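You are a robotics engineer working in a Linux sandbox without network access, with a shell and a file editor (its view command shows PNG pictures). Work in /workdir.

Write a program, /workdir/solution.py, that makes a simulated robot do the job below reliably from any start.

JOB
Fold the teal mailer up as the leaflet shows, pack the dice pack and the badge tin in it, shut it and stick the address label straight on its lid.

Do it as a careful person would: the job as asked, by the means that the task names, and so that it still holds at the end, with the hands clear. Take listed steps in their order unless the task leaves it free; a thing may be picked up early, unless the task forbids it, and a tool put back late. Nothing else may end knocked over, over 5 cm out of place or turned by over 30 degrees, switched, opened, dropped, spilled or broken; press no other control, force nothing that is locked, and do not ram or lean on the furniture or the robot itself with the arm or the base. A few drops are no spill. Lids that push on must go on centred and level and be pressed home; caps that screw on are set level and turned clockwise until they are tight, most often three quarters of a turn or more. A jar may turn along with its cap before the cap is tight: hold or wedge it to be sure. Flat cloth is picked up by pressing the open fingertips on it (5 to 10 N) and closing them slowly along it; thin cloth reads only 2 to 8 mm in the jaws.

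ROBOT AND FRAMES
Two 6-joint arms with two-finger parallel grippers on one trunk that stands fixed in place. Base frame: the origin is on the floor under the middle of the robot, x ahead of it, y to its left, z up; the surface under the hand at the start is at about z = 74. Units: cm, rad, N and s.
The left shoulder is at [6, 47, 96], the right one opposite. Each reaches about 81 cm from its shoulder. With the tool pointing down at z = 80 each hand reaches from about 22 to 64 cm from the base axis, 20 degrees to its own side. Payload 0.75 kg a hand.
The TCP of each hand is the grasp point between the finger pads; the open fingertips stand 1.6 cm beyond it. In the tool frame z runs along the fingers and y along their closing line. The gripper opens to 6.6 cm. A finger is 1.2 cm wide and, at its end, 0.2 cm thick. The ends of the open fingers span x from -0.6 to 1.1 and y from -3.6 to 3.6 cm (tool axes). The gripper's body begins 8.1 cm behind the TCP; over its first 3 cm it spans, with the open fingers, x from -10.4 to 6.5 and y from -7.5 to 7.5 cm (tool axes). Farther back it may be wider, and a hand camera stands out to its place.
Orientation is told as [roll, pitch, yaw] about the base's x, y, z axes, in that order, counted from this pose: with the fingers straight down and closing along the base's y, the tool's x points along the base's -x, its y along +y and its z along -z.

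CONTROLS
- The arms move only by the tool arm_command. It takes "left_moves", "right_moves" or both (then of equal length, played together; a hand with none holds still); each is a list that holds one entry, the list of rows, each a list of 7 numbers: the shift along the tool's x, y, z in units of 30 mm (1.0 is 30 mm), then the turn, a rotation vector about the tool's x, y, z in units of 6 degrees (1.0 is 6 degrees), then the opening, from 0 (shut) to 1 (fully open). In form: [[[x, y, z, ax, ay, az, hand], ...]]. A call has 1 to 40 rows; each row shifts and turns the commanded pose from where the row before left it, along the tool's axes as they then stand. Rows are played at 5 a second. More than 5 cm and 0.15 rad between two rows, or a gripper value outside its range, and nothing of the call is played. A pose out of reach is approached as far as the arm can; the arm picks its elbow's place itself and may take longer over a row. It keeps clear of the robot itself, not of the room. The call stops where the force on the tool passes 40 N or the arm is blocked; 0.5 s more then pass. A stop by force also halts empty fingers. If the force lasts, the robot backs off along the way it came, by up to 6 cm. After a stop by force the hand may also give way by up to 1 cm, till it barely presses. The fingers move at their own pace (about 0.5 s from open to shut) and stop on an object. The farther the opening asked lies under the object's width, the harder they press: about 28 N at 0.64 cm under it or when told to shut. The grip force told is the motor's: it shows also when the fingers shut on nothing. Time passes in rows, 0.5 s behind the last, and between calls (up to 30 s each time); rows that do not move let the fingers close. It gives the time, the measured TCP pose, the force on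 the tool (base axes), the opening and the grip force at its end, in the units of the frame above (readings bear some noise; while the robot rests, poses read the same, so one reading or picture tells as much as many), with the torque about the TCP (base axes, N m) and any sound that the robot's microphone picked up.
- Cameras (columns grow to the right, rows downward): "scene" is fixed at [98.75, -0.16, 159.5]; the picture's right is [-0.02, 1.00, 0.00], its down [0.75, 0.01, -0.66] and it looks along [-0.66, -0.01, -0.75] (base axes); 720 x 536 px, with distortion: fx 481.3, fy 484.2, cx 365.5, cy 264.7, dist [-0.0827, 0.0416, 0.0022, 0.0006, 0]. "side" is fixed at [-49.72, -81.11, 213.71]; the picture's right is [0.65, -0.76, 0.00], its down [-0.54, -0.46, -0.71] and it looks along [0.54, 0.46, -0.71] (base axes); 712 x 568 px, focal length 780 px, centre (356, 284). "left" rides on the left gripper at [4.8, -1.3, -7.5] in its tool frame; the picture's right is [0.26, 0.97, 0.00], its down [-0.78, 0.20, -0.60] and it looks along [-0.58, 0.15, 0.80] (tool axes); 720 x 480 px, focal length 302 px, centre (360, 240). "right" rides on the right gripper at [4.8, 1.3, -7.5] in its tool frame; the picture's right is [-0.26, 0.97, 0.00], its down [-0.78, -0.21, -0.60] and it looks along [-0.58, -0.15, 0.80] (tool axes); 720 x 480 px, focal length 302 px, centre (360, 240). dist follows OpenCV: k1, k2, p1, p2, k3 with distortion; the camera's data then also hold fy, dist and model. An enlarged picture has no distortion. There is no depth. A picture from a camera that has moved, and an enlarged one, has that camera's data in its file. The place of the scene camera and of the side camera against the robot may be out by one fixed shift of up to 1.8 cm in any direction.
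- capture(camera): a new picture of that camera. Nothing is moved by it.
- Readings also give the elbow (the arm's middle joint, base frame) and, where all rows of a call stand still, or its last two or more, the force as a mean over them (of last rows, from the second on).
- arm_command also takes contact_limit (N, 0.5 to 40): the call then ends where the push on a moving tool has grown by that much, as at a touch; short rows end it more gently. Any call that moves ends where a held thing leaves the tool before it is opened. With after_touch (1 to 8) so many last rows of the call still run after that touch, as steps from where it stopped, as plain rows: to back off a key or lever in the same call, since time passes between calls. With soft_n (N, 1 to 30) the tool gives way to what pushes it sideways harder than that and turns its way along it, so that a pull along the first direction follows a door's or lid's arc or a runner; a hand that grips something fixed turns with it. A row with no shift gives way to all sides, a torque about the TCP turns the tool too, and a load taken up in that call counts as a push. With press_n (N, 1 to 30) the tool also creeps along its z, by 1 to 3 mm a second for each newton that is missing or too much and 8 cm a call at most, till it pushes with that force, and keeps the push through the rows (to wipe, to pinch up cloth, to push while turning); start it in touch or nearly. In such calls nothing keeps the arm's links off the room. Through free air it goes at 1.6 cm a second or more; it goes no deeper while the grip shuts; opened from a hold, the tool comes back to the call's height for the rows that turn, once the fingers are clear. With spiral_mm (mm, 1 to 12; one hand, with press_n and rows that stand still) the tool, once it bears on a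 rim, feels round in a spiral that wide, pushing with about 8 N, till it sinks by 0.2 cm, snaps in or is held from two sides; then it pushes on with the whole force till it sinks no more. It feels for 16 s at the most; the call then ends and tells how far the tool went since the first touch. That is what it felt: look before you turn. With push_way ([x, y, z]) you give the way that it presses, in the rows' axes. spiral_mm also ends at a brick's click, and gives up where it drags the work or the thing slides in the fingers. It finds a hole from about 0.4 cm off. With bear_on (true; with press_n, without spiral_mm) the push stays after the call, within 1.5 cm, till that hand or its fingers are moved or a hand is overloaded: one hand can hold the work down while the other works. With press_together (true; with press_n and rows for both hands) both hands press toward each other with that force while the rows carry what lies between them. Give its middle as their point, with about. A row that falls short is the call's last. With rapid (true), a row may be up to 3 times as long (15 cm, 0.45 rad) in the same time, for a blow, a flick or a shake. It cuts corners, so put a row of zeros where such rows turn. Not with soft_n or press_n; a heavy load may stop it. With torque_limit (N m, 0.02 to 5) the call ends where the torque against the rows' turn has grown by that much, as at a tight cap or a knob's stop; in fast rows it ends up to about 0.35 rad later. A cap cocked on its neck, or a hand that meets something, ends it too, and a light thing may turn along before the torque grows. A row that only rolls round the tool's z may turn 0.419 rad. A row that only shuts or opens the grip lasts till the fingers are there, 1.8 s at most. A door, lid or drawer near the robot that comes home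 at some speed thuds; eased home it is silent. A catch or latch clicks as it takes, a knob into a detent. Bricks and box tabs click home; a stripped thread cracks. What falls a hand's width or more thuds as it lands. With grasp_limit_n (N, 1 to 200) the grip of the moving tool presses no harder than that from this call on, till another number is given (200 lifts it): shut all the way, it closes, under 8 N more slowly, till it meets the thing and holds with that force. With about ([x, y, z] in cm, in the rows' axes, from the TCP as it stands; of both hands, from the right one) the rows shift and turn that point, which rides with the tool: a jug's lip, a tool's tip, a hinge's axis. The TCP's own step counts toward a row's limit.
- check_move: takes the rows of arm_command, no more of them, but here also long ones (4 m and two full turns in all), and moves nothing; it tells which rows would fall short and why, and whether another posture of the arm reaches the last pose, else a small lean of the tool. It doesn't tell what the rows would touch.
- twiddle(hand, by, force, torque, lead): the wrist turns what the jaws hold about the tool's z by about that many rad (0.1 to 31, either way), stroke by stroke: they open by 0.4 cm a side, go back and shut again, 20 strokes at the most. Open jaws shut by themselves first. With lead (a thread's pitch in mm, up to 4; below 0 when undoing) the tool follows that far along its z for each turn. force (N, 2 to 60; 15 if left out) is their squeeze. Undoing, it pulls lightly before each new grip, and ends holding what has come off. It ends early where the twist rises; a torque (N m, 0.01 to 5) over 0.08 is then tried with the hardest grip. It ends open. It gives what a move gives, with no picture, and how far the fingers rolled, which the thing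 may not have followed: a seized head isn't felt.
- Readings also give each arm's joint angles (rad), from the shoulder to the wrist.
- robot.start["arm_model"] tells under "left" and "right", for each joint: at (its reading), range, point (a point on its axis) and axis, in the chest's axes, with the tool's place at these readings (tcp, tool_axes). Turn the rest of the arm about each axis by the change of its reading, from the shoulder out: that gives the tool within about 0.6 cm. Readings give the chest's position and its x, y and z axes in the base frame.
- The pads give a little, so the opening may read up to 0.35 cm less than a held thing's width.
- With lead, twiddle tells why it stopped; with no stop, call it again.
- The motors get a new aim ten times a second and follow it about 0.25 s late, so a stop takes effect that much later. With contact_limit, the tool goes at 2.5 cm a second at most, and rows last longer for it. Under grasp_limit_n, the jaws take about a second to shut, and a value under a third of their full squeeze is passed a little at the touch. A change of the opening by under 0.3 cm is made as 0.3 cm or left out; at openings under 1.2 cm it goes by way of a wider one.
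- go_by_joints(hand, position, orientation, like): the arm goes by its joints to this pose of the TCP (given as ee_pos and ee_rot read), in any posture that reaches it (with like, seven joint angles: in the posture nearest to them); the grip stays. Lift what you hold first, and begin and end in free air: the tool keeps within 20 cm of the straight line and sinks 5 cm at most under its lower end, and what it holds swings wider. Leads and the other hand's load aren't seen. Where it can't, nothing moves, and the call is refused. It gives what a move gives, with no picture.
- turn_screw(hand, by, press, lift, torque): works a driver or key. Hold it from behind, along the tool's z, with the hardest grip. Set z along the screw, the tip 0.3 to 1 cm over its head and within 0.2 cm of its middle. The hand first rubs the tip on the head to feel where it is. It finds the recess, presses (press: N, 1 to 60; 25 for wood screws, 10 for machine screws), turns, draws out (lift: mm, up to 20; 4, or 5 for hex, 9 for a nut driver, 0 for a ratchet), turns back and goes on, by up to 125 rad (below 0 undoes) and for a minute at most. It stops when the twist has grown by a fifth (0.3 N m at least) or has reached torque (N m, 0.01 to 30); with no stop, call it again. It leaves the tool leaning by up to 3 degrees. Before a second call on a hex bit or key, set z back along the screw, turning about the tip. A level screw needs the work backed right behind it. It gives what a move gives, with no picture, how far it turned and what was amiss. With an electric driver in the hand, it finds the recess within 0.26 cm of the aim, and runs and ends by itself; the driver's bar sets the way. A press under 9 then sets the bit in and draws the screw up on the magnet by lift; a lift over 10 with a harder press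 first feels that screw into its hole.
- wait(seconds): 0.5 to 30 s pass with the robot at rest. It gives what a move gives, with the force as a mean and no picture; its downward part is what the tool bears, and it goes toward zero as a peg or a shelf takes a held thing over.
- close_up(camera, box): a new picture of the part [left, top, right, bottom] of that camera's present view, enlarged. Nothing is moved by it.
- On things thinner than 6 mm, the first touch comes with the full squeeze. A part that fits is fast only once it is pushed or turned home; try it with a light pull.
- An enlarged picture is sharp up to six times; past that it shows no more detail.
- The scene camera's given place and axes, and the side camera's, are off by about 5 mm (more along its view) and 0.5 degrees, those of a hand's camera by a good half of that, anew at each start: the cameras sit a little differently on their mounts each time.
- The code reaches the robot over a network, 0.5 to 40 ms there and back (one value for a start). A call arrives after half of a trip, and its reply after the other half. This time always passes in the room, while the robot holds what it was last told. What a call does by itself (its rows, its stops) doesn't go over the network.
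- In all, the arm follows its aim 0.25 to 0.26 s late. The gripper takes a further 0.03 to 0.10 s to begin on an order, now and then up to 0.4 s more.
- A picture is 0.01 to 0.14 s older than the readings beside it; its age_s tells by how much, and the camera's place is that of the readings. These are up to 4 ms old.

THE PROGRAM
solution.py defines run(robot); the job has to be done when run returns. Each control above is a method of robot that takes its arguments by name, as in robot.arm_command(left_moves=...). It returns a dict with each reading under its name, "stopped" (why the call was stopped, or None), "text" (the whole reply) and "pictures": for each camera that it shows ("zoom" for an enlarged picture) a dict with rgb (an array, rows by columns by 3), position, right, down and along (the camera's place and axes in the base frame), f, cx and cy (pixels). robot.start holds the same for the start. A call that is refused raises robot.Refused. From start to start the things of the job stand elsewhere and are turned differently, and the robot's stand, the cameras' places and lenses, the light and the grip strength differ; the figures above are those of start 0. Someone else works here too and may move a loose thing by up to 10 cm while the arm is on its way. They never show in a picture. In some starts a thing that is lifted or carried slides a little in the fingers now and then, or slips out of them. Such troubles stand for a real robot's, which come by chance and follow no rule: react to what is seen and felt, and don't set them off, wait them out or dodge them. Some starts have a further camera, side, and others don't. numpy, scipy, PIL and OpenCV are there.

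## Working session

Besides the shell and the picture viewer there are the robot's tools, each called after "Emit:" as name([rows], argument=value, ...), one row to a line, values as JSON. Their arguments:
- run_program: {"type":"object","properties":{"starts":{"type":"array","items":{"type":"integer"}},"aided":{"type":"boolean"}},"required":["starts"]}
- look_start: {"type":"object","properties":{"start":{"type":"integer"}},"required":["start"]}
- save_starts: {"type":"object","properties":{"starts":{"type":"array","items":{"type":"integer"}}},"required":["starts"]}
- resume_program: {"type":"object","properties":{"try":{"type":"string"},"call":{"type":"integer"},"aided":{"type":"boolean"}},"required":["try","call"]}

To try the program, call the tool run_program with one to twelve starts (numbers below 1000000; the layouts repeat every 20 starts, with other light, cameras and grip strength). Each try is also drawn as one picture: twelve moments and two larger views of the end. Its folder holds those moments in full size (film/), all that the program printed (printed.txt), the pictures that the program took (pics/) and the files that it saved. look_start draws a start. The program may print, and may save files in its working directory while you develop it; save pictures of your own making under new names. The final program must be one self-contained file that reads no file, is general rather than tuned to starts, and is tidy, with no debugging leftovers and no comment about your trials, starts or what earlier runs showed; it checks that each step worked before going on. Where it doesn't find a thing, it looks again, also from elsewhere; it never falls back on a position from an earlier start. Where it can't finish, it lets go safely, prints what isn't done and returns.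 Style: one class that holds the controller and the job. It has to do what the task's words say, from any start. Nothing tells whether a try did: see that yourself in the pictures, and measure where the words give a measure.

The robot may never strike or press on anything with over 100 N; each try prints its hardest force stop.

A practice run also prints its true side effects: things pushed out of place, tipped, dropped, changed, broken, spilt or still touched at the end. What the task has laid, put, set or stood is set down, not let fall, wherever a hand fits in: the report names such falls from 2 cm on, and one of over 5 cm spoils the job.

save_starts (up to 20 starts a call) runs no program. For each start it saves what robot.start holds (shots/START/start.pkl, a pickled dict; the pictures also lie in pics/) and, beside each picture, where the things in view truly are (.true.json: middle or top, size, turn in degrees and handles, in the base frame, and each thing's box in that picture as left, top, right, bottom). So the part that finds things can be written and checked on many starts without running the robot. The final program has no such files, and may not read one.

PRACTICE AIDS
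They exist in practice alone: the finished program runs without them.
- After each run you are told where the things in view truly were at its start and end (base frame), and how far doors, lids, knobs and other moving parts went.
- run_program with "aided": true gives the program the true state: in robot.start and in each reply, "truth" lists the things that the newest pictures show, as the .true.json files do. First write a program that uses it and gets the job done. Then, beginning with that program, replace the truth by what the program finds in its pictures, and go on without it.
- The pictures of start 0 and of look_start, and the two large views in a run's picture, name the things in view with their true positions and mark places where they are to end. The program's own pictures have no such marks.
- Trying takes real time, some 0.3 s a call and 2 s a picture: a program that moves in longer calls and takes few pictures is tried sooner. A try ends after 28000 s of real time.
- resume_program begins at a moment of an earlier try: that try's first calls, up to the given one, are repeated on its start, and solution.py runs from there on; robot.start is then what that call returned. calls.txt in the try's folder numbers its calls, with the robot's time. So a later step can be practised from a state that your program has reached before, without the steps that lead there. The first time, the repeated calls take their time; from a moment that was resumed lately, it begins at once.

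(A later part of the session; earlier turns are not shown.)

```bash
cd /workdir; sed -n 1,360p src/d_job.py
```

```text
    # Working the card

    def insist(self, step, done, scan=None, tries=4):
        """Repeats a step until it has worked, looking at the mailer after each go."""
        for _ in range(tries):
            if done():
                return
            try:
                step()
                self.survey(scan)
            except RuntimeError as trouble:
                print('Trying again:', trouble)
                self.withdraw()
                self.box = self.search_card([self.look(side) for side in HANDS])
                self.stand_by(*HANDS)
                self.survey(scan)
        if not done():
            raise RuntimeError('the card does not stay as it should')

    def lies_at(self, place, leeway):
        return np.linalg.norm((self.box - (*place, SQUARE)) * (.75, .75, 13)) < leeway

    def lay(self, place, step):
        """Brings the mailer square to a place, with more leeway after each go."""
        leeway = iter(np.linspace(1, 2.5, 6))
        self.insist(step, lambda: self.lies_at(place, next(leeway)), tries=5)

    def way_to(self, place, pace):
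        """Shifts and turns, in the mailer's frame, that take it square to a place."""
        shift, spin = self.in_box((*place, SQUARE))[0], SQUARE - self.box[2]
        count = int(max(2, np.linalg.norm(shift) / pace, abs(spin) / .06))
        return [(shift * u, turn(UP * spin * u)) for u in np.arange(1, count + 1) / count]

    def drag(self, place, x, y):
        """Slides the mailer under two fingertips; it ends away from the robot, which takes up the joints' play."""
        def slide(spot):
            path = [spot] + [shift + Q @ spot for shift, Q in way]
            ways = [unit(b - a + 1e-6) * [1, 1, 0] for a, b in zip(path, path[1:])]
            return [key(at, push=2 * ahead - 6.5 * UP) for at, ahead in zip(path[1:], ways)]

        way = self.way_to((place[0] - 3, place[1]), .8)
        way += [(way[-1][0] + way[-1][1] @ [0, run, 0], way[-1][1]) for run in (.75, 1.5, 2.25, 3)]
        self.swing({side: key((side * x, y, 8), self.squared() @ lean(side, 12, -7), 0) for side in HANDS})
        self.move({side: [key((side * x, y, 1.5)), key((side * x, y, .35), rows=2), key(push=-6.5 * UP)] for side in HANDS})
        spots = {side: vec(*self.tip(side)[:2], .35) for side in HANDS}
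        self.move({side: slide(spots[side]) for side in HANDS})
        self.box = vec(*place, SQUARE)
        for _ in range(4):
            lags = {side: (spots[side] - self.tip(side)) * [1, 1, 0] for side in HANDS}
            if max(map(np.linalg.norm, lags.values())) < .4:
                break
            self.move({side: [key(push=self.push[side] + 1.5 * lags[side], rows=2)] for side in HANDS})
        self.move({side: [key(push=-6.5 * UP, rows=2), key(push=0), key(spots[side] + UP * 1.2, rows=2),
                          key(spots[side] + [side * 2, -1, 8])] for side in HANDS})
        self.stand_by(*HANDS)

    def pin(self, x, y, R, force):
        """The right hand's fingertips hold flat card down on the table."""
        self.swing({RIGHT: key((x + 4, y - 2, 7.5), R, 0)})
        self.go(RIGHT, key((x, y, 3.3)), key((x, y, 1.3)), key((x, y, .32), rows=3), key(push=-force * UP))

    def pin_base(self):
        self.pin(4, -3.6, tilt(RIGHT, 48, 10, -105), 16)

    def unpin(self):
        at = self.goal(RIGHT)[0]
        self.go(RIGHT, key(push=-4 * UP, rows=2), key(push=0), key(at + UP, rows=2), key(at + UP * 3), key(at + [4, -2, 7]))

    def pry(self, side, hinge, y, length, top, force, rows):
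        """Pushes a fingertip against a flat flap's cut edge and carries the edge up by friction."""
        R, way = lean(side, 18), inward(side, 1, 0)
        edge = vec(side * (hinge + length), y, 0)
        self.swing({side: key(edge - way * 1.5 + UP * 7, R, .7, finger=lower(R))})
        self.go(side, key(edge - way + UP * .7), key(edge - way * .6, push=-2 * UP, rows=2),
                key(edge - way * .1, push=way * force - 2 * UP, rows=2), key(push=way * force - 8 * UP, rows=2))
        arc = [key(edge + way * length - (length + .1) * (way * np.cos(a) - UP * np.sin(a)),
                   push=force * (way * np.cos(a) - UP * np.sin(a))) for a in np.radians(np.linspace(0, top, rows + 1)[1:])]
        height = length * np.sin(np.radians(top))
        self.go(side, key(push=way * force - UP, rows=2), *arc, key(), key(edge - way * .5 + UP * height, push=0),
                key(edge - way * 1.5 + UP * 5), pace=5)

    def scoop(self, edge, at, R):
        """The left hand slides a finger under a raised flap and pinches it."""
        way = unit(R[:, 2] * [1, 1, 0])
        under = vec(*edge, 0) + way * 1.5
        self.swing({LEFT: key(under - way * 3.5 + UP * 6, R, .4, finger=lower(R))})
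        self.go(LEFT, key(under - way * 3.3 + UP), key(under - way * 3 + UP * .45, rows=2), key(under + UP * .45, rows=5),
                key(under + UP), key(at - UP * .2, rows=3), key(at, jaw=0, rows=5), key(rows=3, finger=0))
        if self.width(LEFT) > .08:
            return True
        self.leave(LEFT, key(jaw=.4), key(at - R[:, 2] * 6))
        return False

    def raise_back(self):
        """Takes the lid by its left wing and pulls the back wall up and over by it, sparing the lid's crease."""
        def wing(back, fold=None):
            fold = np.interp(back, [0, 60], [40, 8]) if fold is None else fold
            return flap_grip({'back': back, 'lid': max(-7, -back / 3), 'left wing': fold}, 'left wing', -11.4, 18, -18)

        first = self.folds['back'] * (self.folds['back'] > 28)
        if not first:
            self.pin(4, 16, lean(RIGHT, 35), 18)
            self.pry(LEFT, 8.22, 17.6, 4.92, top=42, force=5.5, rows=4)
            pinched = self.scoop((-13.1, 18.5), *wing(0))
            self.unpin()
            if not pinched:
                return self.stand_by(RIGHT)
        self.pin_base()
        if first:
            at, R = wing(first, 5)[0], wing(first)[1]
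            self.swing({LEFT: key(at - R[:, 2] * 9 + [0, -8, 0], R, .8)})
            self.go(LEFT, key(at - R[:, 2] * 6), key(at, rows=4), key(*wing(first), jaw=0, rows=5), key(rows=2))
        self.go(LEFT, *[key(*wing(back)) for back in np.arange(75, first, -5)[::-1]], key(rows=5), key(*wing(62), rows=2))
        self.unpin()
        self.pin(17, 0, lean(RIGHT, 22), 16)
        self.go(LEFT, *[key(*wing(back)) for back in range(67, 133, 5)])
        self.wait(5)
        self.go(LEFT, *[key(*wing(*folds)) for folds in ((125, 4), (117, 0), (109, -12), (100, -22), (92, -22), (85, -5))])
        at, R = wing(85, -5)
        self.leave(LEFT, key(jaw=.5, rows=4), key(at - R[:, 2] * 6), key(at - R[:, 2] * 8 + [0, -8, 0]))
        self.unpin()
        self.stand_by(RIGHT)
        self.folds['back'] = 68

    def squash(self, end, x, r):
        """Presses a wall slowly far past upright, so that its crease sets square."""
        way = on_wall(end, x, 151, r)[1]
        self.go(LEFT, key(on_wall(end, x, 151, r)[0], push=way * 7, rows=10))
        for force in np.minimum(7 + .7 * np.arange(1, 13), 13):
            _, y, z = self.tip(LEFT)
            angle = np.degrees(np.arctan2(z - CARD / 2, end * y - 5.4)) + 2
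            if angle > 157:
                break
            self.go(LEFT, key(on_wall(end, x, max(151, angle + 3), r)[0], push=way * force, rows=5))
        self.wait(1)

    def set_back(self):
        """Reaches behind the raised lid and presses the back wall over."""
        def wall(angle, r=5, force=0, rows=1):
            at, way = on_wall(1, -4, angle, r)
            return key(at, push=way * force, rows=rows)

        def behind(angle):
            at = on_wall(1, -6, angle, 14)[0] + [0, 6, 0]
            return [key((-21, -2, 17), lean(LEFT, 40), 0), key(at + [-14, 0, 2], lean(LEFT, 50)), key(at)]

        self.pin(17, 0, lean(RIGHT, 22), 16)
        self.go(LEFT, *behind(self.folds['back']), key((-5, 9, 13.5)), key((-4, 4, 13), lean(LEFT, 32, -8)),
                wall(115, 9), key(R=lean(LEFT, 28, -8)), wall(128, 6, 1.5), wall(135, 5, 2.5, 3), wall(142, 5, 4, 3))
        self.squash(1, -4, 5)
        self.go(LEFT, wall(140), wall(125, 7), key((-4, 5, 14)), *behind(80)[::-1])
        self.unpin()
        self.stand_by(*HANDS)
        self.folds.update({'back': 94, 'left back ear': -38, 'right back ear': -38})

    def raise_front(self):
        """Takes the front wall by its left ear and bends it until its edge stays off the table."""
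        def ear(front):
            folds = {'front': front, 'left front ear': np.interp(front, [0, 50], [40, 30])}
            return flap_grip(folds, 'left front ear', -12.3, -8.6, 6)

        self.pin_base()
        self.pry(LEFT, 9, -8, 4.9, top=45, force=3, rows=5)
        if self.scoop((-13.9, -8.7), *ear(0)):
            self.go(LEFT, *[key(*ear(front)) for front in (*range(5, 46, 5), 40, 30)])
            at, R = ear(30)
            self.leave(LEFT, key(jaw=.4, rows=4), key(at - R[:, 2] * 5))
        self.unpin()
        self.stand_by(RIGHT)

    def set_front(self):
        """Ploughs the front wall up from below and presses it over."""
        def wall(angle, r=5.2, force=0, rows=1):
            at, way = on_wall(-1, 5, angle, r)
            return key(at, push=way * force, rows=rows)

        first = max(8, self.folds['front'] - 15)
        start = on_wall(-1, 5, 0, 7)[0]
        self.pin(12, -1.5, tilt(RIGHT, 42, -5, -100), 16)
        self.swing({LEFT: key((-8, -13, 10), tilt(LEFT, 15, 60, 30), 0)})
        self.go(LEFT, key(start + UP * 7, tilt(LEFT, 34, 58, 30)), key(start + UP * .55), wall(first, 5.3),
                *[wall(a, force=np.interp(a, [15, 45], [.5, 2.2])) for a in range(15, 136, 8) if a > first], wall(142, 5.2, 4, 4))
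        self.squash(-1, 5, 5.2)
        self.go(LEFT, *[wall(angle) for angle in range(143, 70, -12)], wall(60, 7), key((-8, -10, 10)))
        self.unpin()
        self.stand_by(*HANDS)
        self.folds.update({'front': 92, 'left front ear': -31, 'right front ear': -31})

    def pinch(self, side, at, R, jaw, force):
        """Comes down over a standing panel's edge, pinches it and bears down on it."""
        self.go(side, key(at - R[:, 2] * 5.5, R, jaw, finger=0), key(at, rows=4), key(jaw=0, rows=4), key(rows=2),
                key(push=-force * UP, rows=3))
        if not .08 < self.width(side) < 1.3:
            raise RuntimeError(f'the {HANDS[side]} hand missed the card')

    def unpinch(self, side, *keys):
        at, R = self.goal(side)
        self.leave(side, key(jaw=.5, rows=3), key(at - R[:, 2] * 6), *keys)

    def steady(self, side):
        """The other hand holds the mailer for work on one side: by the front wall, or by the finished left wall."""
        if side == LEFT and not self.holds(RIGHT):
            self.swing({RIGHT: key((9, -5.4, 12), lean(RIGHT, 18, 0, 90), .55)})
            self.pinch(RIGHT, vec(6, -5.4, 3.6), lean(RIGHT, 18, 0, 90), .55, 10)
        if side == RIGHT and not self.holds(LEFT):
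            self.swing({LEFT: key((-9, -5, 12), lean(LEFT, 0, 30), .45)})
            self.pinch(LEFT, vec(-9, -1, 3.8), lean(LEFT, 0, 30), .45, 10)

    def carry(self, place):
        """The left hand slides the mailer by its finished left wall."""
        self.steady(RIGHT)
        at, R = self.goal(LEFT)
        self.go(LEFT, key(push=-UP), *[key(shift + Q @ at, Q @ R) for shift, Q in self.way_to(place, 1.2)],
                key(push=-10 * UP, rows=2))
        self.box = vec(*place, SQUARE)

    def put_back(self):
        self.carry(FOR_REST)
        self.unpinch(LEFT)

    def fold_ear(self, side, end):
        """A fingertip takes one ear round, well past square; at the back the hand passes the lid's wing."""
        name = f"{HANDS[side]} {'front' if end < 0 else 'back'} ear"
        folds = {**self.folds, 'front': 90} if side == LEFT else self.folds
        hand = ((48, 48, 48), (8, -5, -5), (15, 15, 15)) if end < 0 else ((49, 50, 52), (-10, 15, 23), (0, 2, 15))

        def ear(angle, off=.5, force=0):
            height = np.interp(angle, [90, 152], [1.9, 1.5])
            at, Q = on_panel({**folds, name: angle}, name, side * 12.2, end * (5.25 + height), -off)
            return key(at, tilt(side, *[np.interp(angle, [-10, 70, 140], row) for row in hand]), push=Q[:, 2] * force)

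        start = ear(min(self.folds[name], 0))
        before = start['at'] + [0, end * 2.4, 0]
        self.swing({side: key((side * 19, before[1] * .6, 8), start['R'], 0)})
        self.go(side, key(before + [side * 3.5, 0, 4.5]), key(before + [side, 0, .5]), key(before), start,
                *[ear(angle, force=np.interp(angle, [0, 25], [0, .8])) for angle in np.linspace(0, 156, 14)])
        self.wait(3)
        self.go(side, *[ear(angle) for angle in np.linspace(156, 75, 5)[1:]], key(ear(75, 6)['at'] + UP * 3))
        self.folds[name] = 90

    def fold_ears(self, side):
        self.steady(side)
        for end, wall in ((-1, 'front'), (1, 'back')):
            if self.folds[f'{HANDS[side]} {wall} ear'] < 75:
                self.fold_ear(side, end)
        self.stand_by(side)

    def take_side(self, side, last):
        """Runs the open fingers along a side wall's faces and raises it to an angle."""
        angle = self.folds[HANDS[side] + ' outer wall']
        if angle < 25:
            R = lean(side, 50)
            self.swing({side: key(beside(side, 24.5, 7), R, .9, finger=lower(R))})
            keys = [key(beside(side, 23.5, 1.5)), key(beside(side, 21, 1), rows=3),
                    key(beside(side, 19.5, 1.3), push=inward(side, .3, .3), rows=2),
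                    key(beside(side, 17.3, 2.2), jaw=.7, push=inward(side, .6, .8), rows=3)]
        else:
            R = lean(side, min(50, 88 - angle))
            self.swing({side: key(on_side(side, angle, 15), R, .9)})
            keys = [key(on_side(side, angle, 7), rows=5), key(on_side(side, angle, 6.3), jaw=.4, finger=lower(lean(side, 50)))]
        for to, by, back, jaw in ((33, 50, 0, .4), (55, 32, 0, .3), (72, 15, 15, .3), (89, -3, 25, .3)):
            if angle < to <= last:
                push = inward(side, np.cos(np.radians(by)), np.sin(np.radians(by)))
                keys.append(key(on_side(side, to, 6.2), lean(side, by, back), jaw, 3, push))
        self.go(side, *keys)

    def pry_side(self, side):
        self.steady(side)
        self.pry(side, 9.33, 0, 12.24, top=48, force=3, rows=9)
        self.stand_by(side)

    def raise_side(self, side):
        self.steady(side)
        self.take_side(side, 89)
        self.wait(2)
        self.leave(side, key(on_side(side, 72, 6.5), lean(side, 15, 15)), key(on_side(side, 55, 7.5), lean(side, 32), .6),
                   key(on_side(side, 48, 15)))
        self.folds[HANDS[side] + ' outer wall'] = 50

    def crease_side(self, side):
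        """Clamps the inner wall right above the wall's top strip and bends the strip's outer crease."""
        self.steady(side)
        self.take_side(side, 72)
        self.go(side, key(on_side(side, 78, 6.15), lean(side, 5, 22), .3, 3, 0),
                key(on_side(side, 80, 6.15), jaw=0, rows=4, finger=0), key(rows=3),
                *[key(on_side(side, angle, 6.15), lean(side, by, 23), rows=4) for angle, by in ((68, -10), (58, -25), (50, -40))])
        self.wait(2)
        self.leave(side, key(R=lean(side, -12, 23)), key(jaw=.4, rows=3), key((side * 12.3, -3, 13), lean(side, 0, 22)))
        self.folds.update({HANDS[side] + ' outer wall': 50, HANDS[side] + ' wall top': 42})

    def roll_side(self, side):
        """One finger curls the inner wall down inside; a low squeeze and a push send its tabs into the slots."""
        self.steady(side)
        R = lean(side, 20, 16)
        self.swing({side: key(beside(side, 15, 14), R, 1, finger=-lower(R))})
        curl = ((11, 9.8, 20, 16, 1, .5, 0), (8, 9, 18, 20, 1, .8, -.3), (6, 7.5, 16, 23, 1, .5, -.8), (4.8, 5.8, 14, 25, 1, 0, -1.5),
                (4.6, 3.8, 12, 26, .95, -.7, -2), (5.3, 2.2, 8, 26, .78, -1.5, -1.5), (6.5, 1.5, 3, 26, .55, -1, 0))
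        self.go(side, key(beside(side, 14.5, 10)), *[key(beside(side, x, z), lean(side, by, back), jaw, 3, inward(side, *push))
                                                    for x, z, by, back, jaw, *push in curl], key(rows=2))
        self.go(side, key(beside(side, 8.6, 1.5), lean(side, 0, 26), .36, 3, 0, finger=0), key(rows=2),
                key(beside(side, 9, 1.5), jaw=0, rows=5), key(rows=5))
        closed = self.width(side) < 1.2
        if closed:
            self.go(side, key(beside(side, 9, 1.2), push=-8 * UP, rows=6), key(rows=2),
                    key(beside(side, 9, 1), push=-14 * UP, rows=6), key(rows=2))
        self.go(side, key(self.tip(side), push=0, rows=3), key(jaw=.4, rows=3), key((side * 9, -4, 8.5)))
        if closed:
            self.go(side, key(beside(side, 8.8, 8.5), lean(side, 0, 22, 72), 0), key(beside(side, 8.8, 6.9), rows=3),
                    key(beside(side, 8.8, 6.35), rows=3), key(beside(side, 8.8, 6.2), push=-17 * UP, rows=12))
            self.wait(4)
            self.folds.update({f'{HANDS[side]} {name}': 90 for name in ('outer wall', 'wall top', 'inner wall')})
        self.leave(side, key((side * 9, -3, 10)))

    def pinch_tuck(self, side):
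        """One hand takes the raised lid by its tuck flap."""
        at, R = tuck_grip(side, self.folds['lid'], self.folds['tuck'])
        before = at - R[:, 2] * 6
        self.swing({side: key(before + [side * 16, -7, 0], R, .8)})
        self.go(side, key(before + [side * 8, -2.4, .5]))
        self.pinch(side, at, R, .8, 6)

    def fold_wing(self, side):
        name = HANDS[side] + ' wing'

        def wing(angle, off=.5, r=3.5, force=0):
            at, Q = on_panel({'back': 89, name: angle}, name, side * (8.22 + r), 16.6, -off)
            return key(at, tilt(side, 55, np.interp(angle, [60, 160], [10, 30]), 15), push=Q[:, 2] * force)

        self.pinch_tuck(-side)
        self.swing({side: key((side * 19, 3, 13), tilt(side, 55, 10, 15), 0)})
        self.go(side, wing(-20, 2, 7), wing(-10, 1.3),
                *[wing(angle, force=np.interp(angle, [0, 20], [0, 1.6])) for angle in np.linspace(0, 168, 18)])
        self.wait(4)
        self.leave(side, *[wing(angle) for angle in np.linspace(168, 80, 5)[1:]], key(wing(80, 7)['at'] + UP * 2))
        self.unpinch(-side, key((-side * 17, -2, 23)))
        self.folds[name] = 99

    def press_strip(self):
        """The right hand's fingertips hold the mailer down by the top of its right wall."""
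        R = lean(RIGHT, 42)
        self.swing({RIGHT: key((16, -1, 12), R, 0)})
        self.go(RIGHT, key((9.6, 0, 8), finger=lower(R)), key((9.05, 0, 6.9), rows=2), key((9.05, 0, 6.22), rows=3),
                key(push=-9 * UP, rows=4))

    def crease_tuck(self):
        """Bends the tuck flap square; it springs half way back."""
        self.press_strip()
        self.pinch_tuck(LEFT)
        self.go(LEFT, *[key(*tuck_grip(LEFT, *folds))
                        for folds in np.linspace((self.folds['lid'], self.folds['tuck']), (-8, 88), 12)])
        self.wait(3)
        self.go(LEFT, key(*tuck_grip(LEFT, -6, 70), push=0), key(*tuck_grip(LEFT, -4, 50)))
        self.unpinch(LEFT, key((-16, -4, 22)))
        self.leave(RIGHT, key((13, 0, 11)))
        self.folds.update({'lid': 1, 'tuck': 45})

    def shut_lid(self):
        """Two fingertips astride the tuck's crease curl it in, lead it behind the front wall and press the lid home."""
        def faces(lid, tuck, r):
            folds = {'back': 89, 'lid': lid + 1, 'tuck': tuck}
```

```bash
cd /workdir; sed -n 361,700p src/d_job.py
```

```text
            return on_panel(folds, 'lid', -2.5, 21.73 - r, 0)[0], on_panel(folds, 'tuck', -2.5, 21.73 + r, 0)[0]

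        def hand(back):
            return lean(LEFT, 6, back, -90)

        def astride(lid, tuck, r):
            on_lid, on_tuck = faces(lid, tuck, r)
            span = on_lid - on_tuck
            R = hand(np.degrees(np.arctan2(span[2], span[1])))
            return key((on_lid + on_tuck) / 2, R, np.linalg.norm(span) / SPAN, 3, 3 * R[:, 2], finger=0)

        near = -np.sign(hand(0)[1, 1])
        first, back = self.folds['lid'] + self.folds['back'] - 90, min(self.folds['lid'], 30)
        lids, tucks = np.linspace(first + 1, min(first + 9, 45), 4), np.linspace(self.folds['tuck'], 112, 4)
        above = faces(first, tucks[0], 3)[1] + [0, .3, 4]
        self.press_strip()
        self.swing({LEFT: key(above + [-12, -7, 1], hand(45), 1)})
        self.go(LEFT, key(above + [0, -5, 1]), key(above, hand(back + 4), finger=near), key(rows=2),
                *[key(faces(lid, tuck, 3)[1], hand(back - less), jaw, 4, -force * UP) for lid, tuck, less, jaw, force in
                  zip(lids, tucks, (0, 3, 8, 12), (1, 1, .95, .75), (0, 2, 3, 3))], key(rows=2))
        self.go(LEFT, *[astride(lid, 128, 3.2) for lid in np.linspace(lids[-1] + 5, 62, 9)], astride(67, 122, 2.9), key(rows=2))
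        self.go(LEFT, *[key(faces(lid, 90, 2.6)[0], hand(back), None, 6, -force * UP, -near) for lid, back, force in
                        ((73, 25, 1), (79, 12, 1), (85, 0, 2), (90, -8, 3), (92, -10, 6))])
        self.wait(6)
        self.leave(LEFT, key(faces(88, 90, 2.6)[0]), key((-4, -4, 14)))
        self.leave(RIGHT, key((13, 0, 11)))
        self.folds.update({'lid': 90, 'tuck': 90})

    def press_lid(self):
        """Presses a lid home whose tuck flap is in already."""
        self.swing({LEFT: key((-6, -3, 15), lean(LEFT, 12), .8)})
        self.go(LEFT, key((0, -2.5, 10)), key((0, -2.5, 6), push=-7 * UP, rows=14))
        self.wait(4)
        self.leave(LEFT, key((0, -2.5, 7), rows=2), key((-4, -4, 14)))
        self.folds.update({'lid': 90, 'tuck': 90})

    # The loose things

    def look_over(self, side, name, spot, height):
        """Looks for a thing from above a spot on the table."""
        floor = FEEDER_TOP if name == LABEL else 0
        heading = np.arctan2(spot[1] - SHOULDERS[side][1], spot[0] - SHOULDERS[side][0])
        at, Q = self.in_box((*spot[:2], heading))
        self.swing({side: key(at + Q @ vec(-height * .4, 0, floor + height), Q @ ry(-10) @ DOWN, 1)})
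        return self.find_thing(self.look(side), name, floor)

    def seek(self, side, name):
        """Looks for a thing where it was last seen, then from one spot after another, and closes in on it."""
        spots = [(self.places[name], 13)] if name in self.places else []
        for spot, height in spots + [(spot, 22) for spot in SEARCH[side]]:
            for _ in range(3):
                try:
                    met, place = self.look_over(side, name, spot, height)
                except RuntimeError:
                    break
                if met < .35:
                    break
                if met > .65 and height < 20 and np.linalg.norm(place[:2] - spot[:2]) < 4:
                    self.places[name] = place
                    return place
                spot, height = place, 13
        raise RuntimeError(f'the {name} is not to be seen')

    def room(self, side, poses):
        """How much room the joints, and the hand before the robot's own platform, have in (tip, tool axes) poses."""
        least = .6
        for at, wanted in poses:
            try:
                q = self.solve(side, at - wanted @ TIP, wanted)
            except RuntimeError:
                return -np.inf
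            tcp, R = self.true_pose(side, q, self.cal[side])
            x, _, z = (tcp + HAND_CORNERS @ R.T).T
            gap = np.maximum(x - PLATFORM[0], z - PLATFORM[1]).min()
            strain = np.linalg.norm(turn_vector(R.T @ box_frame(self.box)[1] @ wanted))
            least = min(least, (q - Q_LOW).min() - strain, (Q_HIGH - q).min() - strain, q[4] - .1, gap / 4)
        return least

    def grasp_for(self, name, place):
        """The left hand's axes for taking a thing: across its width, with the fingers clear of its neighbour."""
        at, Q = self.in_box(place)
        others = [self.in_box(spot)[0] for other, spot in self.places.items() if other not in (name, LABEL)]
        choices = []
        for angle in (90, 270) if name == DICE else range(0, 360, 20):
            about = (Q if name == DICE else np.eye(3)) @ rz(angle)
            crowded = sum(max(0, 5 - np.linalg.norm(at + about[:, 0] * x - other)) for other in others for x in (-3.6, 3.6))
            for aside, back in ((0, 14), (0, 24), (0, 4), (8, 14), (-8, 14)):
                R = about @ lean(LEFT, aside, back, 180)
                room = self.room(LEFT, [(at + shift, R) for shift in (UP * .75, UP * 5, UP * 5 - R[:, 2] * 7)])
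                choices.append((room - crowded - .02 * abs(aside) - .01 * abs(back - 14) + .05 * about[0, 0], R))
        return at + UP * .75, max(choices, key=lambda choice: choice[0])[1]

    def pick(self, name):
        """Takes a thing off the table, after a last look from right above it."""
        place = self.seek(LEFT, name)
        for _ in range(4):
            at, R = self.grasp_for(name, place)
            self.swing({LEFT: key(at - R[:, 2] * 7 + UP * 4, R, 1)})
            self.go(LEFT, key(at - R[:, 2] * 7))
            met, seen = self.find_thing(self.look(LEFT), name, 0)
            if met > .6 and np.linalg.norm(seen[:2] - place[:2]) < 1.2 and (name == TIN or abs(np.sin(seen[2] - place[2])) < .15):
                break
            self.go(LEFT, key(at + UP * 11))
            place = seen if met > .6 else self.seek(LEFT, name)
        else:
            raise RuntimeError(f'the {name} does not lie still')
        at = self.in_box(seen)[0] + UP * .75
        self.go(LEFT, key(at - R[:, 2] * 2.5), key(at, rows=4), key(rows=2), key(jaw=0, rows=4), key(rows=2))
        if self.width(LEFT) > 1.3:
            self.go(LEFT, key(at + UP * 4.5, rows=3))
        if self.width(LEFT) < 1.3:
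            raise RuntimeError(f'the {name} was missed')

    def put(self, at, back_off):
        """Sets the held thing down and lets go."""
        self.go(LEFT, key(at + UP * 2), key(at, rows=4), key(rows=2))
        held = self.width(LEFT)
        self.go(LEFT, key(jaw=min(1, (held + 1.1) / SPAN), rows=3), key(rows=3), key(at + back_off))
        if held < 1.3:
            raise RuntimeError('it slipped out of the fingers')

    def make_room(self):
        """Moves a thing aside that lies where the left side wall is to be worked."""
        def in_the_way(name):
            return 27 < self.places[name][0] < 61 and self.places[name][1] < 31

        def move_aside(name):
            self.pick(name)
            other = self.places[TIN if name == DICE else DICE]
            spot = max(((36, 38), (48, 38)), key=lambda spot: np.linalg.norm(other[:2] - spot))
            at = self.in_box((*spot, 0))[0] + UP * .8
            self.swing({LEFT: key(at + UP * 4.5, self.squared() @ lean(LEFT, 0, 0, 90))})
            self.put(at, UP * 10)
            self.places[name] = vec(*spot, 0)
            self.seek(LEFT, name)
            self.stand_by(LEFT)

        for name in (DICE, TIN):
            self.seek(LEFT, name)
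        self.stand_by(LEFT)
        for name in (DICE, TIN):
            self.insist(lambda: move_aside(name), lambda: not in_the_way(name))

    def is_packed(self, name):
        return name in self.places and (np.abs(self.in_box(self.places[name])[0][:2]) < (7, 4.2)).all()

    def look_inside(self, name):
        self.go(LEFT, key((0, -2, 11), jaw=1))
        met, place = self.find_thing(self.look(LEFT), name, CARD)
        if met > .4 and abs(self.in_box(place)[0][0]) < 7:
            self.places[name] = place
        self.go(LEFT, key((-18, -6, 14)))
        self.stand_by(LEFT)

    def pack(self, name, x):
        R = lean(LEFT, 0, 14, 180)
        try:
            self.pick(name)
        except RuntimeError:
            self.withdraw()
            self.swing({LEFT: key((-18, -6, 14), R, 1)})
            return self.look_inside(name)
        self.swing({LEFT: key((-26, -1, 5.3), R)})
        self.go(LEFT, key((-15, -2, 5.3)), key((-13, -2, 8.5)), key((x, -1.5, 8.5)), key((x, -.5, 6)))
        self.put(vec(x, -.5, 1.1), vec(0, -1.5, 8))
        self.look_inside(name)

    def peel_label(self):
        """The right hand pinches the label's free corner and lifts it off the feeder; returns its bearing on the label."""
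        place = self.seek(RIGHT, LABEL)
        middle, Q = self.in_box((*place[:2], SQUARE + (place[2] - SQUARE + np.pi / 2) % np.pi - np.pi / 2))
        corner = middle + Q @ LABEL_CORNER + UP * FEEDER_TOP

        def ease(choice):
            bearing, by = choice
            R, landing = Q @ rz(-bearing) @ lean(RIGHT, by), rz(-bearing) @ lean(RIGHT, 79)
            poses = [(corner + shift, R) for shift in (0, UP * 8, UP * 8 - R[:, 2] * 5)]
            poses += [(LABEL_SPOT + LABEL_CORNER + shift, landing) for shift in (UP, UP * 6, vec(12, -2, 10))]
            return min(self.room(RIGHT, poses), .3) - .004 * abs(bearing - 18) - .015 * (72 - by)

        bearing, by = max(((bearing, by) for bearing in range(-6, 25, 3) for by in (72, 66)), key=ease)
        R = Q @ rz(-bearing) @ lean(RIGHT, by)
        way = unit(R[:, 2] * [1, 1, 0])
        self.swing({RIGHT: key(corner - way * 5 + UP * 10, R, .4)})
        self.go(RIGHT, key(corner - way * 3), key(corner, rows=5), key(rows=3), key(jaw=0, rows=4), key(rows=4))
        self.go(RIGHT, *[key(corner + Q @ vec(0, y, z), rows=6) for y, z in ((0, 1), (0, 2.5), (.5, 5), (0, 8))])
        return bearing

    def lay_label(self, bearing):
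        """Lands the label far corner first; the left hand presses it while the right one slips out."""
        def hand(by):
            return rz(-bearing) @ lean(RIGHT, by)

        def landing(height):
            slack = 9.2 - np.sqrt(9.2 ** 2 - min(height, 3.3) ** 2)
            return corner + unit([-6.9, 6.1, 0]) * slack + UP * height

        corner, R = LABEL_SPOT + LABEL_CORNER, lean(LEFT, 25)
        self.swing({RIGHT: key(corner + [12, -2, 10], hand(76))})
        self.go(RIGHT, key(landing(6), hand(80)), key(rows=3))
        self.go(RIGHT, *[key(landing(height), rows=6) for height in (3.5, 2.5, 1.6)], key(landing(1), hand(78), rows=6))
        self.swing({LEFT: key(LABEL_SPOT + [-8, 0, 7], R, 0, finger=lower(R))})
        self.go(LEFT, key(LABEL_SPOT + [-2, 1.5, 4]), key(LABEL_SPOT + [-2, 1.5, 1], rows=2),
                key(LABEL_SPOT + [-2, 1.5, 0], push=-3 * UP, rows=4), key(LABEL_SPOT + [0, -.3, 0], rows=4))
        self.go(RIGHT, key(jaw=.15, rows=3, finger=lower(hand(78))), key(rows=3))
        self.go(RIGHT, key(self.goal(RIGHT)[0] + rz(-bearing) @ [3, 0, 0], rows=6), key(corner + [10, -3, 6]))
        self.stand_by(RIGHT)
        self.go(LEFT, key(push=0, rows=2), key(LABEL_SPOT + [-1, 0, 4]))

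    def see_label(self):
        """Where the label lies on the lid."""
        self.go(LEFT, key(LABEL_SPOT + [-1, -3, 10], lean(LEFT, 6, 3), 1, finger=0))
        met, place = self.find_thing(self.look(LEFT), LABEL, LID_TOP)
        if met < .6:
            raise RuntimeError('the label is not on the lid')
        middle, Q = self.in_box(place)
        return middle + UP * LID_TOP, Q * [np.sign(Q[0, 0]), np.sign(Q[0, 0]), 1]

    def stick_label(self):
        self.lay_label(self.peel_label())
        middle, Q = self.see_label()
        dabs = []
        for spread in (1.4, 3.8, 6.2):
            for y in (0, 1.4, 2.8, -1.4, -2.8):
                at = middle + Q[:, 1] * y
                dabs += [key(at + UP * .8, Q @ lean(LEFT, 0, 8), spread / SPAN, 2), key(at, push=-4 * UP, rows=3),
                         key(at + UP * .8, push=0, rows=2)]
        self.go(LEFT, key(middle + UP * 3), *dabs, key(middle + UP * 4))
        middle, Q = self.see_label()
        self.stand_by(LEFT)
        if np.linalg.norm(middle - LABEL_SPOT) > 1.5 or abs(Q[1, 0]) > .1:
            raise RuntimeError('the label sits askew')

    # The job

    def find_mailer(self):
        self.park()
        self.box = self.search_card([self.look(side) for side in HANDS])
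        self.insist(lambda: self.calibrate(FIRST_LOOKS), lambda: self.sightings)

    def square_up(self):
        self.lay(FOR_LID, lambda: self.drag(FOR_LID, 11.5, 2.5))
        self.insist(lambda: self.calibrate(SECOND_LOOKS), lambda: len(self.sightings) > 1)

    def fold_back(self):
        def next_step():
            if self.folds['back'] < 54:
                return self.raise_back()
            return self.set_back() if self.lies_at(FOR_BACK, 1.8) else self.drag(FOR_BACK, 16, -2.5)

        self.insist(next_step, lambda: self.folds['back'] > 87,
                    {'back': (0, 110), 'lid': (-4, 28), 'left back ear': (-60, 10), 'right back ear': (-60, 10)}, tries=12)

    def fold_front(self):
        self.lay(FOR_FRONT, lambda: self.drag(FOR_FRONT, 16, -2.5))
        self.insist(self.raise_front, lambda: self.folds['front'] > 10, {'front': (0, 40), 'left front ear': (0, 40)}, tries=6)
        self.insist(self.set_front, lambda: self.folds['front'] > 85,
                    {'front': (0, 110), 'left front ear': (-60, 20), 'right front ear': (-60, 20)})

    def fold_ears_in(self, side):
        ears = {f'{HANDS[side]} {wall} ear': (-70, 110) for wall in ('front', 'back')}
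        if side == RIGHT:
            self.insist(lambda: self.carry(FOR_RIGHT), lambda: np.linalg.norm(self.box[:2] - FOR_RIGHT) < 2)
        self.insist(lambda: self.fold_ears(side), lambda: all(self.folds[ear] > 75 for ear in ears), ears)

    def fold_side(self, side):
        outer, top, inner = (f'{HANDS[side]} {name}' for name in ('outer wall', 'wall top', 'inner wall'))
        self.insist(lambda: self.pry_side(side), lambda: self.folds[outer] > 7, {outer: (0, 40)}, tries=6)
        self.insist(lambda: self.raise_side(side), lambda: self.folds[outer] > 35, {outer: (0, 80)})
        if side == RIGHT:
            self.insist(lambda: self.carry(FOR_REST), lambda: np.linalg.norm(self.box[:2] - FOR_REST) < 2)
        self.insist(lambda: self.crease_side(side), lambda: self.folds[top] + self.folds[inner] > 25,
                    {top: (0, 70), outer: (30, 70)})

    def lock_side(self, side):
        outer, top, inner = (f'{HANDS[side]} {name}' for name in ('outer wall', 'wall top', 'inner wall'))
        self.clicked = False
        self.insist(lambda: self.roll_side(side), lambda: self.clicked and self.folds[outer] > 82,
                    {outer: (38, 94), top: (30, 94), inner: (2, 110)})
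        self.locked |= {name for name in NAMES if name.startswith(HANDS[side]) and 'wing' not in name}
        self.folds.update(dict.fromkeys(self.locked, 90))
        self.unpinch(-side)

    def pack_things(self):
        for name, x in ((TIN, 3.3), (DICE, -3.3)):
            self.insist(lambda: self.pack(name, x), lambda: self.is_packed(name), tries=6)

    def fold_wings(self):
        self.outlook = HIGH_OUTLOOK
        for side in HANDS:
            name = HANDS[side] + ' wing'
            self.insist(lambda: self.fold_wing(side), lambda: self.folds[name] > 87, {name: (0, 110), 'lid': (-10, 18)})

    def shut(self):
        def next_step():
            if self.folds['lid'] < 20 and not self.lies_at(FOR_REST, 2.2):
                return self.put_back()
            if self.folds['tuck'] < 25:
                return self.crease_tuck()
            return self.shut_lid() if self.folds['lid'] < 68 else self.press_lid()

        self.insist(next_step, lambda: self.folds['lid'] > 81, {'lid': (-10, 94), 'tuck': (-20, 110)}, tries=8)

    def stages(self):
        return [('finding the mailer', self.find_mailer),
                ('making room', self.make_room),
                ('laying the mailer square', self.square_up),
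                ('folding the back wall', self.fold_back),
                ('folding the front wall', self.fold_front),
                ('folding the left ears', lambda: self.fold_ears_in(LEFT)),
                ('raising the left wall', lambda: self.fold_side(LEFT)),
                ('locking the left wall', lambda: self.lock_side(LEFT)),
                ('folding the right ears', lambda: self.fold_ears_in(RIGHT)),
                ('raising the right wall', lambda: self.fold_side(RIGHT)),
                ('locking the right wall', lambda: self.lock_side(RIGHT)),
                ('packing', self.pack_things),
                ('folding the wings', self.fold_wings),
                ('shutting the lid', self.shut),
                ('sticking the label on', self.stick_label)]

    def run(self):
        stages = self.stages()
        for i, (_, stage) in enumerate(stages):
            try:
                stage()
            except RuntimeError as trouble:
                print(f"Not done: {', '.join(name for name, _ in stages[i:])} ({trouble}).")
                break
        else:
            print('The mailer is folded, packed, shut and labelled.')
        try:
            self.withdraw()
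        except RuntimeError as trouble:
            print(f'The hands are not parked ({trouble}).')


def run(robot):
    MailerPacker(robot).run()
```

```bash
cd /workdir; cat dev/dr.py; cat dev/mk; cat dev/hook.py
```

```text
# dry run of the final program with perfect perception: joint limits and clearances.  dr.py layout|all [lim] [first last]
import os,sys,glob,json,inspect
from scipy.spatial import cKDTree
SRC=''.join(open(f).read() for f in sorted(glob.glob('/workdir/src/*.py'))); exec(SRC); SRC=SRC.split('\n')
LIM=float(sys.argv[2]) if len(sys.argv)>2 else .5
def _box(x,y,z,d=.8):
    g=np.stack(np.meshgrid(*[np.linspace(a,b,max(2,int(abs(b-a)/d)+1)) for a,b in(x,y,z)],indexing='ij'),-1); m=np.ones(g.shape[:3],bool); m[1:-1,1:-1,1:-1]=0; return g[m]
FING=np.vstack([_box((-.18-.33*e,.8+.22*e),(.06*e,.25+.3*e),(1.6-d,1.6-d),.8) for d in np.arange(1.2,9.7,.6) for e in[min(d,6.7)]])
BODY={s:dict(rail=_box((-1.8,1.8),(-7.5,7.5),(-10.8,-8.1)),body=_box((-3,3),(-3,3),(-23,-10.8),1.5),cam=_box((2,6.5),(1.28*s-1.5,1.28*s+1.5),(-10.5,-7.4)),big=np.vstack([_box((-10.4,-6),(-2.3,2.3),(-13,-8.1)),_box((-6,-2),(-2,2),(-14,-11))])) for s in HANDS}
def pts(s,g): F=FING+[0,g*3.3,0]; return dict(fing=np.vstack([F,F*[1,-1,1]]),**BODY[s])
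from scipy.ndimage import distance_transform_edt
DT=[distance_transform_edt(CHART!=i).astype(np.float32)/20 for i in range(len(NAMES))]
def short(n): return ''.join(w[0] for w in n.split()) if ' ' in n else n
BUSY=dict(raise_back='left wing,lid,tuck,back,left back ear,right back ear,right wing',set_back='zz' if os.environ.get('BACK') else 'left wing,lid,tuck,back,right wing',raise_front='front,left front ear',set_front='front',fold_ear='ear',take_side='wall',pry_side='wall',raise_side='wall',crease_side='wall',roll_side='wall',carry='',fold_wing='wing',crease_tuck='tuck',shut_lid='lid,tuck,wing')
AFTER=dict(set_back={'back':89},raise_back={'back':70},raise_front={'front':18,'left front ear':20})
class R_:
    Refused=KeyError
    start={h+k:v for h in HANDS.values() for k,v in(('_ee_pos',[30,0,100]),('_ee_rot',[0,0,0]),('_width',6.),('_joint angles',[0]*7))}
class Dry(MailerPacker):
    def call(s,name,**k): return dict(stopped=None,text='')
    def joints(s,side): return s.aim.get(side,np.zeros(6))
    def width(s,side):
        st=[f.function for f in inspect.stack(0)]
        return 4. if 'pick' in st or 'put' in st else .5
    def park(s):
        for side in HANDS: s.aim[side]=arm_joints(side,vec(32,-26*side,101),DOWN); s.push[side]=np.zeros(3); s.jaw[side]=1
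    def withdraw(s): pass
    def look(s,side): return None
    def search_card(s,v): return s.L['teal mailer'].copy()
    def free_edges(s,v,p): return [0,0,0,0,np.ones(99)]
    def look(s,side): return {}
    def fit_arms(s,si): s.box=s.box if len(si)>1 else s.L['teal mailer'].copy(); return 1
    def survey(s,scan=None): pass
    def squash(s,end,x,r): s.go(LEFT,key(on_wall(end,x,158,r)[0]))
    def find_thing(s,v,name,floor):
        st=[f.function for f in inspect.stack(0)]
        if 'look_inside' in st: return 1,s.box.copy()
        if 'see_label' in st: return 1,s.box+[*(box_frame(s.box)[1]@LABEL_SPOT)[:2],0]
        return 1,s.places.get(name,s.L[name]).copy()
    def insist(s,step,done,scan=None,tries=4):
        if done(): return
        if 'tuck' in (scan or {}): step()
        if 'back' in (scan or {}): step(); s.folds['back']=float(os.environ.get('BACK',64)); step(); step(); s.folds.update(back=float(os.environ.get('B2',89)),lid=float(os.environ.get('LID',0))); return
        step(); n=getattr(step,'__name__',''); s.folds.update(AFTER.get(n,{})); s.clicked=True
        for k,v in (scan or {}).items():
            if 'outer' in k and v==(0,40): s.folds[k]=12
        if not done(): print('NOT DONE',n,scan)
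    def play(s,steps):
        st=[f for f in inspect.stack(0) if f.function not in('play','move','go','swing','<lambda>','<dictcomp>','<listcomp>')]; names=[f.function for f in st]
        busy=[BUSY[n] for n in names if n in BUSY]; busy=busy[0].split(',') if busy and 'stand_by' not in names and 'pin' not in names and 'steady' not in names else []
        o,B=box_frame(s.box); turns,shifts=panel_frames(s.folds); n=max(map(len,steps.values())); best={}
        def note(k,v,i):
            if v<best.get(k,(LIM,))[0]: best[k]=(round(float(v),1),i)
        fo,FB=box_frame(s.L[LABEL])
        for i in list(range(0,n,2))+[n-1]:
            W={}
            for side in HANDS:
                q,g=steps[side][min(i,len(steps[side])-1)][:2] if side in steps else (s.aim[side],s.jaw[side]); p,R=s.tool(side,q); W[side]={k:P@R.T+p for k,P in pts(side,g).items()}
                if side not in steps: continue
                h=HANDS[side][0]
                for k,P in W[side].items():
                    m=.4 if k=='fing' else 0
                    note(f'{h}.{k}/table',P[:,2].min()+m,i); X=P@B.T+o
                    note(f'{h}.{k}/platform',np.hypot(np.maximum(X[:,0]-18,0),np.maximum(X[:,2]-83.3,0)).min(),i)
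                    note(f'{h}.{k}/leaflet',np.hypot(np.maximum(60.5+.25*(X[:,2]-74)-X[:,0],0),np.maximum(abs(X[:,1]+7)-20,0)).min(),i)
                    note(f'{h}.{k}/feeder',np.linalg.norm(np.maximum(abs((X-fo)@FB-[0,4.8,3.75])-[6,5.9,3.75],0),axis=1).min(),i)
                    if not {'pick','put','pack','move_aside'}&set(names):
                        for t in(DICE,TIN):
                            c=s.places.get(t,s.L[t]); note(f'{h}.{k}/{t[:4]}',np.hypot(np.maximum(np.linalg.norm(X[:,:2]-c[:2],axis=1)-3,0),np.maximum(P[:,2]-1.8,0)).min(),i)
                    if 'carry' in names or 'drag' in names and 'slide(' in SRC[st[0].lineno-1]: continue
                    for j,nm in enumerate(NAMES):
                        if k=='fing' and ('pinch' in names or 'unpinch' in names) or any(b and b in nm for b in busy) or abs(turns[j][2,2])>.99 and shifts[j][2]<.2: continue
                        Q=(P-shifts[j])@turns[j]; c=np.clip(np.round((Q[:,:2]+30)*20),0,1199).astype(int); note(f'{h}.{k}/{short(nm)}',np.hypot(DT[j][c[:,1],c[:,0]],Q[:,2]-.15).min()-.15+m,i)
            T=cKDTree(np.vstack(list(W[LEFT].values()))); note('hands',T.query(np.vstack(list(W[RIGHT].values())),distance_upper_bound=3)[0].min()-.4,i)
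        out=[f'{k}={v}@{i}' for k,(v,i) in best.items()]
        for side,p in steps.items():
            Q=np.array([x[0] for x in p]); h=HANDS[side][0]; room=np.minimum(Q-Q_LOW,Q_HIGH-Q).min(0)
            out+=[f'{h}q{j}room={room[j]:.2f}' for j in range(6) if room[j]<.12]+[f'{h}sing={Q[:,4].min():.2f}']*int(Q[:,4].min()<.28)+[f'{h}elbow={Q[:,2].min():.2f}']*int(Q[:,2].min()<.55)
            d=abs(np.diff(np.vstack([s.aim[side],Q]),axis=0)).max(); out+=[f'{h}jump={d:.2f}']*int(d>.35)
            s.lead(side,p)
        s.rows+=n+3; out=[o for o in out if not o.startswith(tuple(IGNORE))]
        line=f"{'<'.join(names[:2])}:{st[0].lineno}"
        if out and (line,tuple(o.split('=')[0] for o in out)) not in SEEN: SEEN.add((line,tuple(o.split('=')[0] for o in out))); print(s.layout,line,n,*out)
SEEN=set(); IGNORE=['l.fing/front','r.fing/front','l.fing/lfe','r.fing/rfe','l.big/lid','r.big/lid','l.big/lw','r.big/rw','l.big/tuck','r.big/tuck']*(len(sys.argv)>4)
def layout(i):
    T={t['name']:t for f in glob.glob(f'/workdir/shots/{i}/pics/*.true.json') for j in[json.load(open(f))] for t in (j if isinstance(j,list) else j['things'])}
    return {n:vec(*T[n]['centre'][:2],np.radians(T[n]['yaw'])) for n in('teal mailer',DICE,TIN,LABEL)}
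for i in (range(20) if sys.argv[1]=='all' else map(int,sys.argv[1].split(','))):
    d=Dry(R_()); d.L=layout(i); d.layout=i; d.rows=0; chosen=list(map(int,sys.argv[3].split(','))) if len(sys.argv)>3 else range(99); real=d.play
    for j,(name,f) in enumerate(d.stages()):
        d.play=real if j in chosen else (lambda steps:[d.lead(k,p[-1:]) for k,p in steps.items()])
        try: f()
        except RuntimeError as e: print(i,'FAIL',name,e,[f.function for f in inspect.trace(0)][1:6]); break
print('rows',d.rows)
#!/usr/bin/env python3
# mk final | mk [first last [run]]  (run: resume from that run's mark of stage first)
import sys,glob,pickle,base64
src=''.join(open(f).read() for f in sorted(glob.glob('/workdir/src/*.py')))
import os
a=sys.argv[1:]; peek=[int(x) if x.isdigit() else x for x in os.environ.get('PEEK','').split(',') if x]
if a!=['final']:
    first,last=(int(a[0]),int(a[1])) if a else (0,99); st=''
    if len(a)>2:
        d=glob.glob(f'/workdir/runs/{a[2]}*')[0]; m=pickle.load(open(d+'/rec.pkl','rb'))['marks'][a[3] if len(a)>3 else first]; st=base64.b64encode(pickle.dumps(m)).decode(); print(d.split('/')[-1],'call',m['n'])
    src+=open('/workdir/dev/hook.py').read()+f'\nSTATE={st!r}\nFIRST,LAST,VERBOSE={first},{last},0\nPEEK={peek!r}\n'
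open('/workdir/solution.py','w').write(src); compile(src,'solution.py','exec')


# ---- development wrapper (never in the final build)
import base64, copy, pickle, time, traceback, inspect
LOG = open('log.txt', 'w')
def log(*a):
    LOG.write(' '.join(str(np.round(x, 1).tolist()) if isinstance(x, (np.ndarray, float, list)) else str(x) for x in a).replace(',', '').replace('-0.0', '0') + '\n'); LOG.flush()
print = lambda *a: log('PRINT', *[str(x)[:90] for x in a])
def short(n): return ''.join(w[0] for w in {'front': 'front wall', 'back': 'back wall', 'tuck': 'tuck flap'}.get(n, n.replace(' wing', ' lid wing')).split())
AB = {short(n): n for n in NAMES[1:]}
KEEP = ('outlook', 'locked', 'box', 'folds', 'places', 'clicked', 'cal', 'sense', 'finger', 'sent', 'aim', 'push', 'jaw', 'gauge', 'T', 'TF', 'shown')
class Dev(MailerPacker):
    n = 0; gauge = None; fmax = 0
    def __init__(s, robot):
        s.T = {}; s.TF = {}; s.shown = {}; s.rec = []; s.marks = {}; s.pics = 0; s.t0 = time.process_time()
        super().__init__(robot)
        if STATE:
            s.__dict__.update(pickle.loads(base64.b64decode(STATE))); s.sightings = [1, 2]
    def state(s): return copy.deepcopy({k: getattr(s, k) for k in KEEP} | {'n': s.n})
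    def where(s): return '<'.join([f.function for f in inspect.stack(0) if f.function not in ('call', 'play', 'move', 'go', '<lambda>', 'insist', 'send', '<module>', 'where', 'wrapped', 'run')][:3])
    def call(s, name, **a):
        r = super().call(name, **a); s.n += 1
        for t in r.get('truth', []):
            s.T[t['name']] = t
            if 'now' in t: s.TF[AB.get(''.join(w[0] for w in t['name'][12:].split()), t['name'])] = t['now']
        if 'click' in r['text']: log(s.n, 'CLICK', s.where())
        elif 'heard' in r['text']: log(s.n, [l for l in r['text'].split('\n') if 'heard' in l], s.where())
        if r['stopped']: log(s.n, 'STOP', r['stopped'][11:75], s.where())
        s.rec.append(dict(n=s.n, name=name, where=s.where(), t=s.reading['clock'], w=[s.width(k) for k in HANDS], F=[s.reading[h + '_ft_force'] for h in HANDS.values()], tip=[s.tip(k) for k in HANDS], goal=[s.goal(k)[0] for k in HANDS]))
        return r
    def play(s, steps):
        names = {f.function for f in inspect.stack(0)}
        if not PEEK or PEEK[0] not in names or names & {'swing', 'leave', 'press_strip', 'pin', 'steady'}: return super().play(steps)
        n = PEEK[1]
        for i in range(0, max(map(len, steps.values())), n):
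            part = {k: p[i:i + n] for k, p in steps.items() if p[i:i + n]}; old = dict(s.TF); super().play(part); m = s.n
            for cam in PEEK[2:]: s.call('capture', camera=cam)
            log(m, *[x for k in part for x in ('LR'[k > 0], s.tip(k), s.tip(k) - s.goal(k)[0], '%.2f' % s.width(k), vec(*s.reading[HANDS[k] + '_ft_force']).round().astype(int))], *['%s=%.0f' % (short(k), v) for k, v in s.TF.items() if abs(v - old.get(k, 0)) > 1.5])
    def true_box(s):
        m = s.T.get('teal mailer')
        return None if m is None else vec(*m['centre'][:2], np.radians(m['yaw']))
    def look(s, side):
        v = super().look(side)
        s.rec[-1].update(locked=set(s.locked), side=side, q=v['q'], cal=copy.deepcopy(s.cal), box=s.box.copy(), folds=dict(s.folds), TF=dict(s.TF), T=copy.deepcopy({k: t for k, t in s.T.items() if 'now' not in t}), gauge=s.gauge)
        return v
    def fit_arms(s, sightings):
        g = super().fit_arms(sightings); b = s.true_box()
        if b is not None: s.gauge = s.box - b
        log(s.n, 'cal agree %.2f' % g, 'edges', [int(v['edges'][4].sum()) for v in sightings[-1][1]], 'box', s.box * [1, 1, 57.3], 'gauge', None if b is None else s.gauge * [1, 1, 57.3])
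        if VERBOSE:
            for k in HANDS: log('   ', np.degrees(s.cal[k][:6]), s.cal[k][6:12] * 10, np.degrees(s.cal[k][12:]))
        return g
    def fit_card(s, views, *a):
        r = super().fit_card(views, *a); s.quality = (int(r[2].sum()), int(100 * r[2].sum() / max(1, len(r[2]))), int(100 * s.outline_error(views, r[0], r[1]))); return r
    def survey(s, scan=None):
        try: super().survey(scan)
        finally:
            s.marks['s%d' % s.n] = s.state()
            s.rec[-1].update(scan=scan, after=(s.box.copy(), dict(s.folds))); b = s.true_box()
            out = []
            for k, v in s.folds.items():
                t = s.TF.get(k, np.nan if b is None else 0); old = s.shown.get(k, (0, 0))
                if k in (scan or {}) or abs(v - old[0]) > 5 or abs(t - old[1]) > 5: out.append('%s %.0f/%.0f' % (short(k), v, t)); s.shown[k] = (v, t)
            log(s.n, s.rec[-3]['where'].split('<')[-1][:12] if len(s.rec) > 2 else '', s.box * [1, 1, 57.3] if b is None or s.gauge is None else (s.box - b - s.gauge) * [1, 1, 57.3], *s.quality, '|', *out)
    def find_thing(s, view, name, floor):
        met, p = super().find_thing(view, name, floor); t = s.T.get(name); s.rec[-1].update(thing=name, floor=floor)
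        e = '' if p is None else p * [1, 1, 57.3] if t is None or s.gauge is None else vec(*(p[:2] - t['centre'][:2] - s.gauge[:2]), 0 if name == TIN else (np.degrees(p[2]) - t['yaw'] + 90) % 180 - 90)
        log(s.n, ' ', name.split()[-1], 'met %.2f' % met, e); return met, p
    def see_label(s):
        m, Q = super().see_label(); log(s.n, 'label off', m - LABEL_SPOT, float(np.degrees(Q[1, 0]))); return m, Q
    def stages(s):
        def wrap(i, name, f):
            def wrapped():
                s.marks[i] = s.state(); log(f'== {i} {name} @{s.n} t={s.reading["clock"]:.0f} cpu={time.process_time() - s.t0:.0f}')
                f()
            return name, wrapped
        return [wrap(i, *st) for i, st in enumerate(super().stages())][FIRST:LAST + 1]
    def withdraw(s):
        s.marks.setdefault('w%d' % s.n, s.state()); s.marks.setdefault(LAST + 1, s.state()); super().withdraw()
def run(robot):
    d = Dev(robot)
    try: d.run()
    except Exception: log('EXC', traceback.format_exc()[-700:])
    finally:
        log('END', d.n, 't', d.reading['clock']); pickle.dump(dict(rec=d.rec, marks=d.marks), open('rec.pkl', 'wb'))
```

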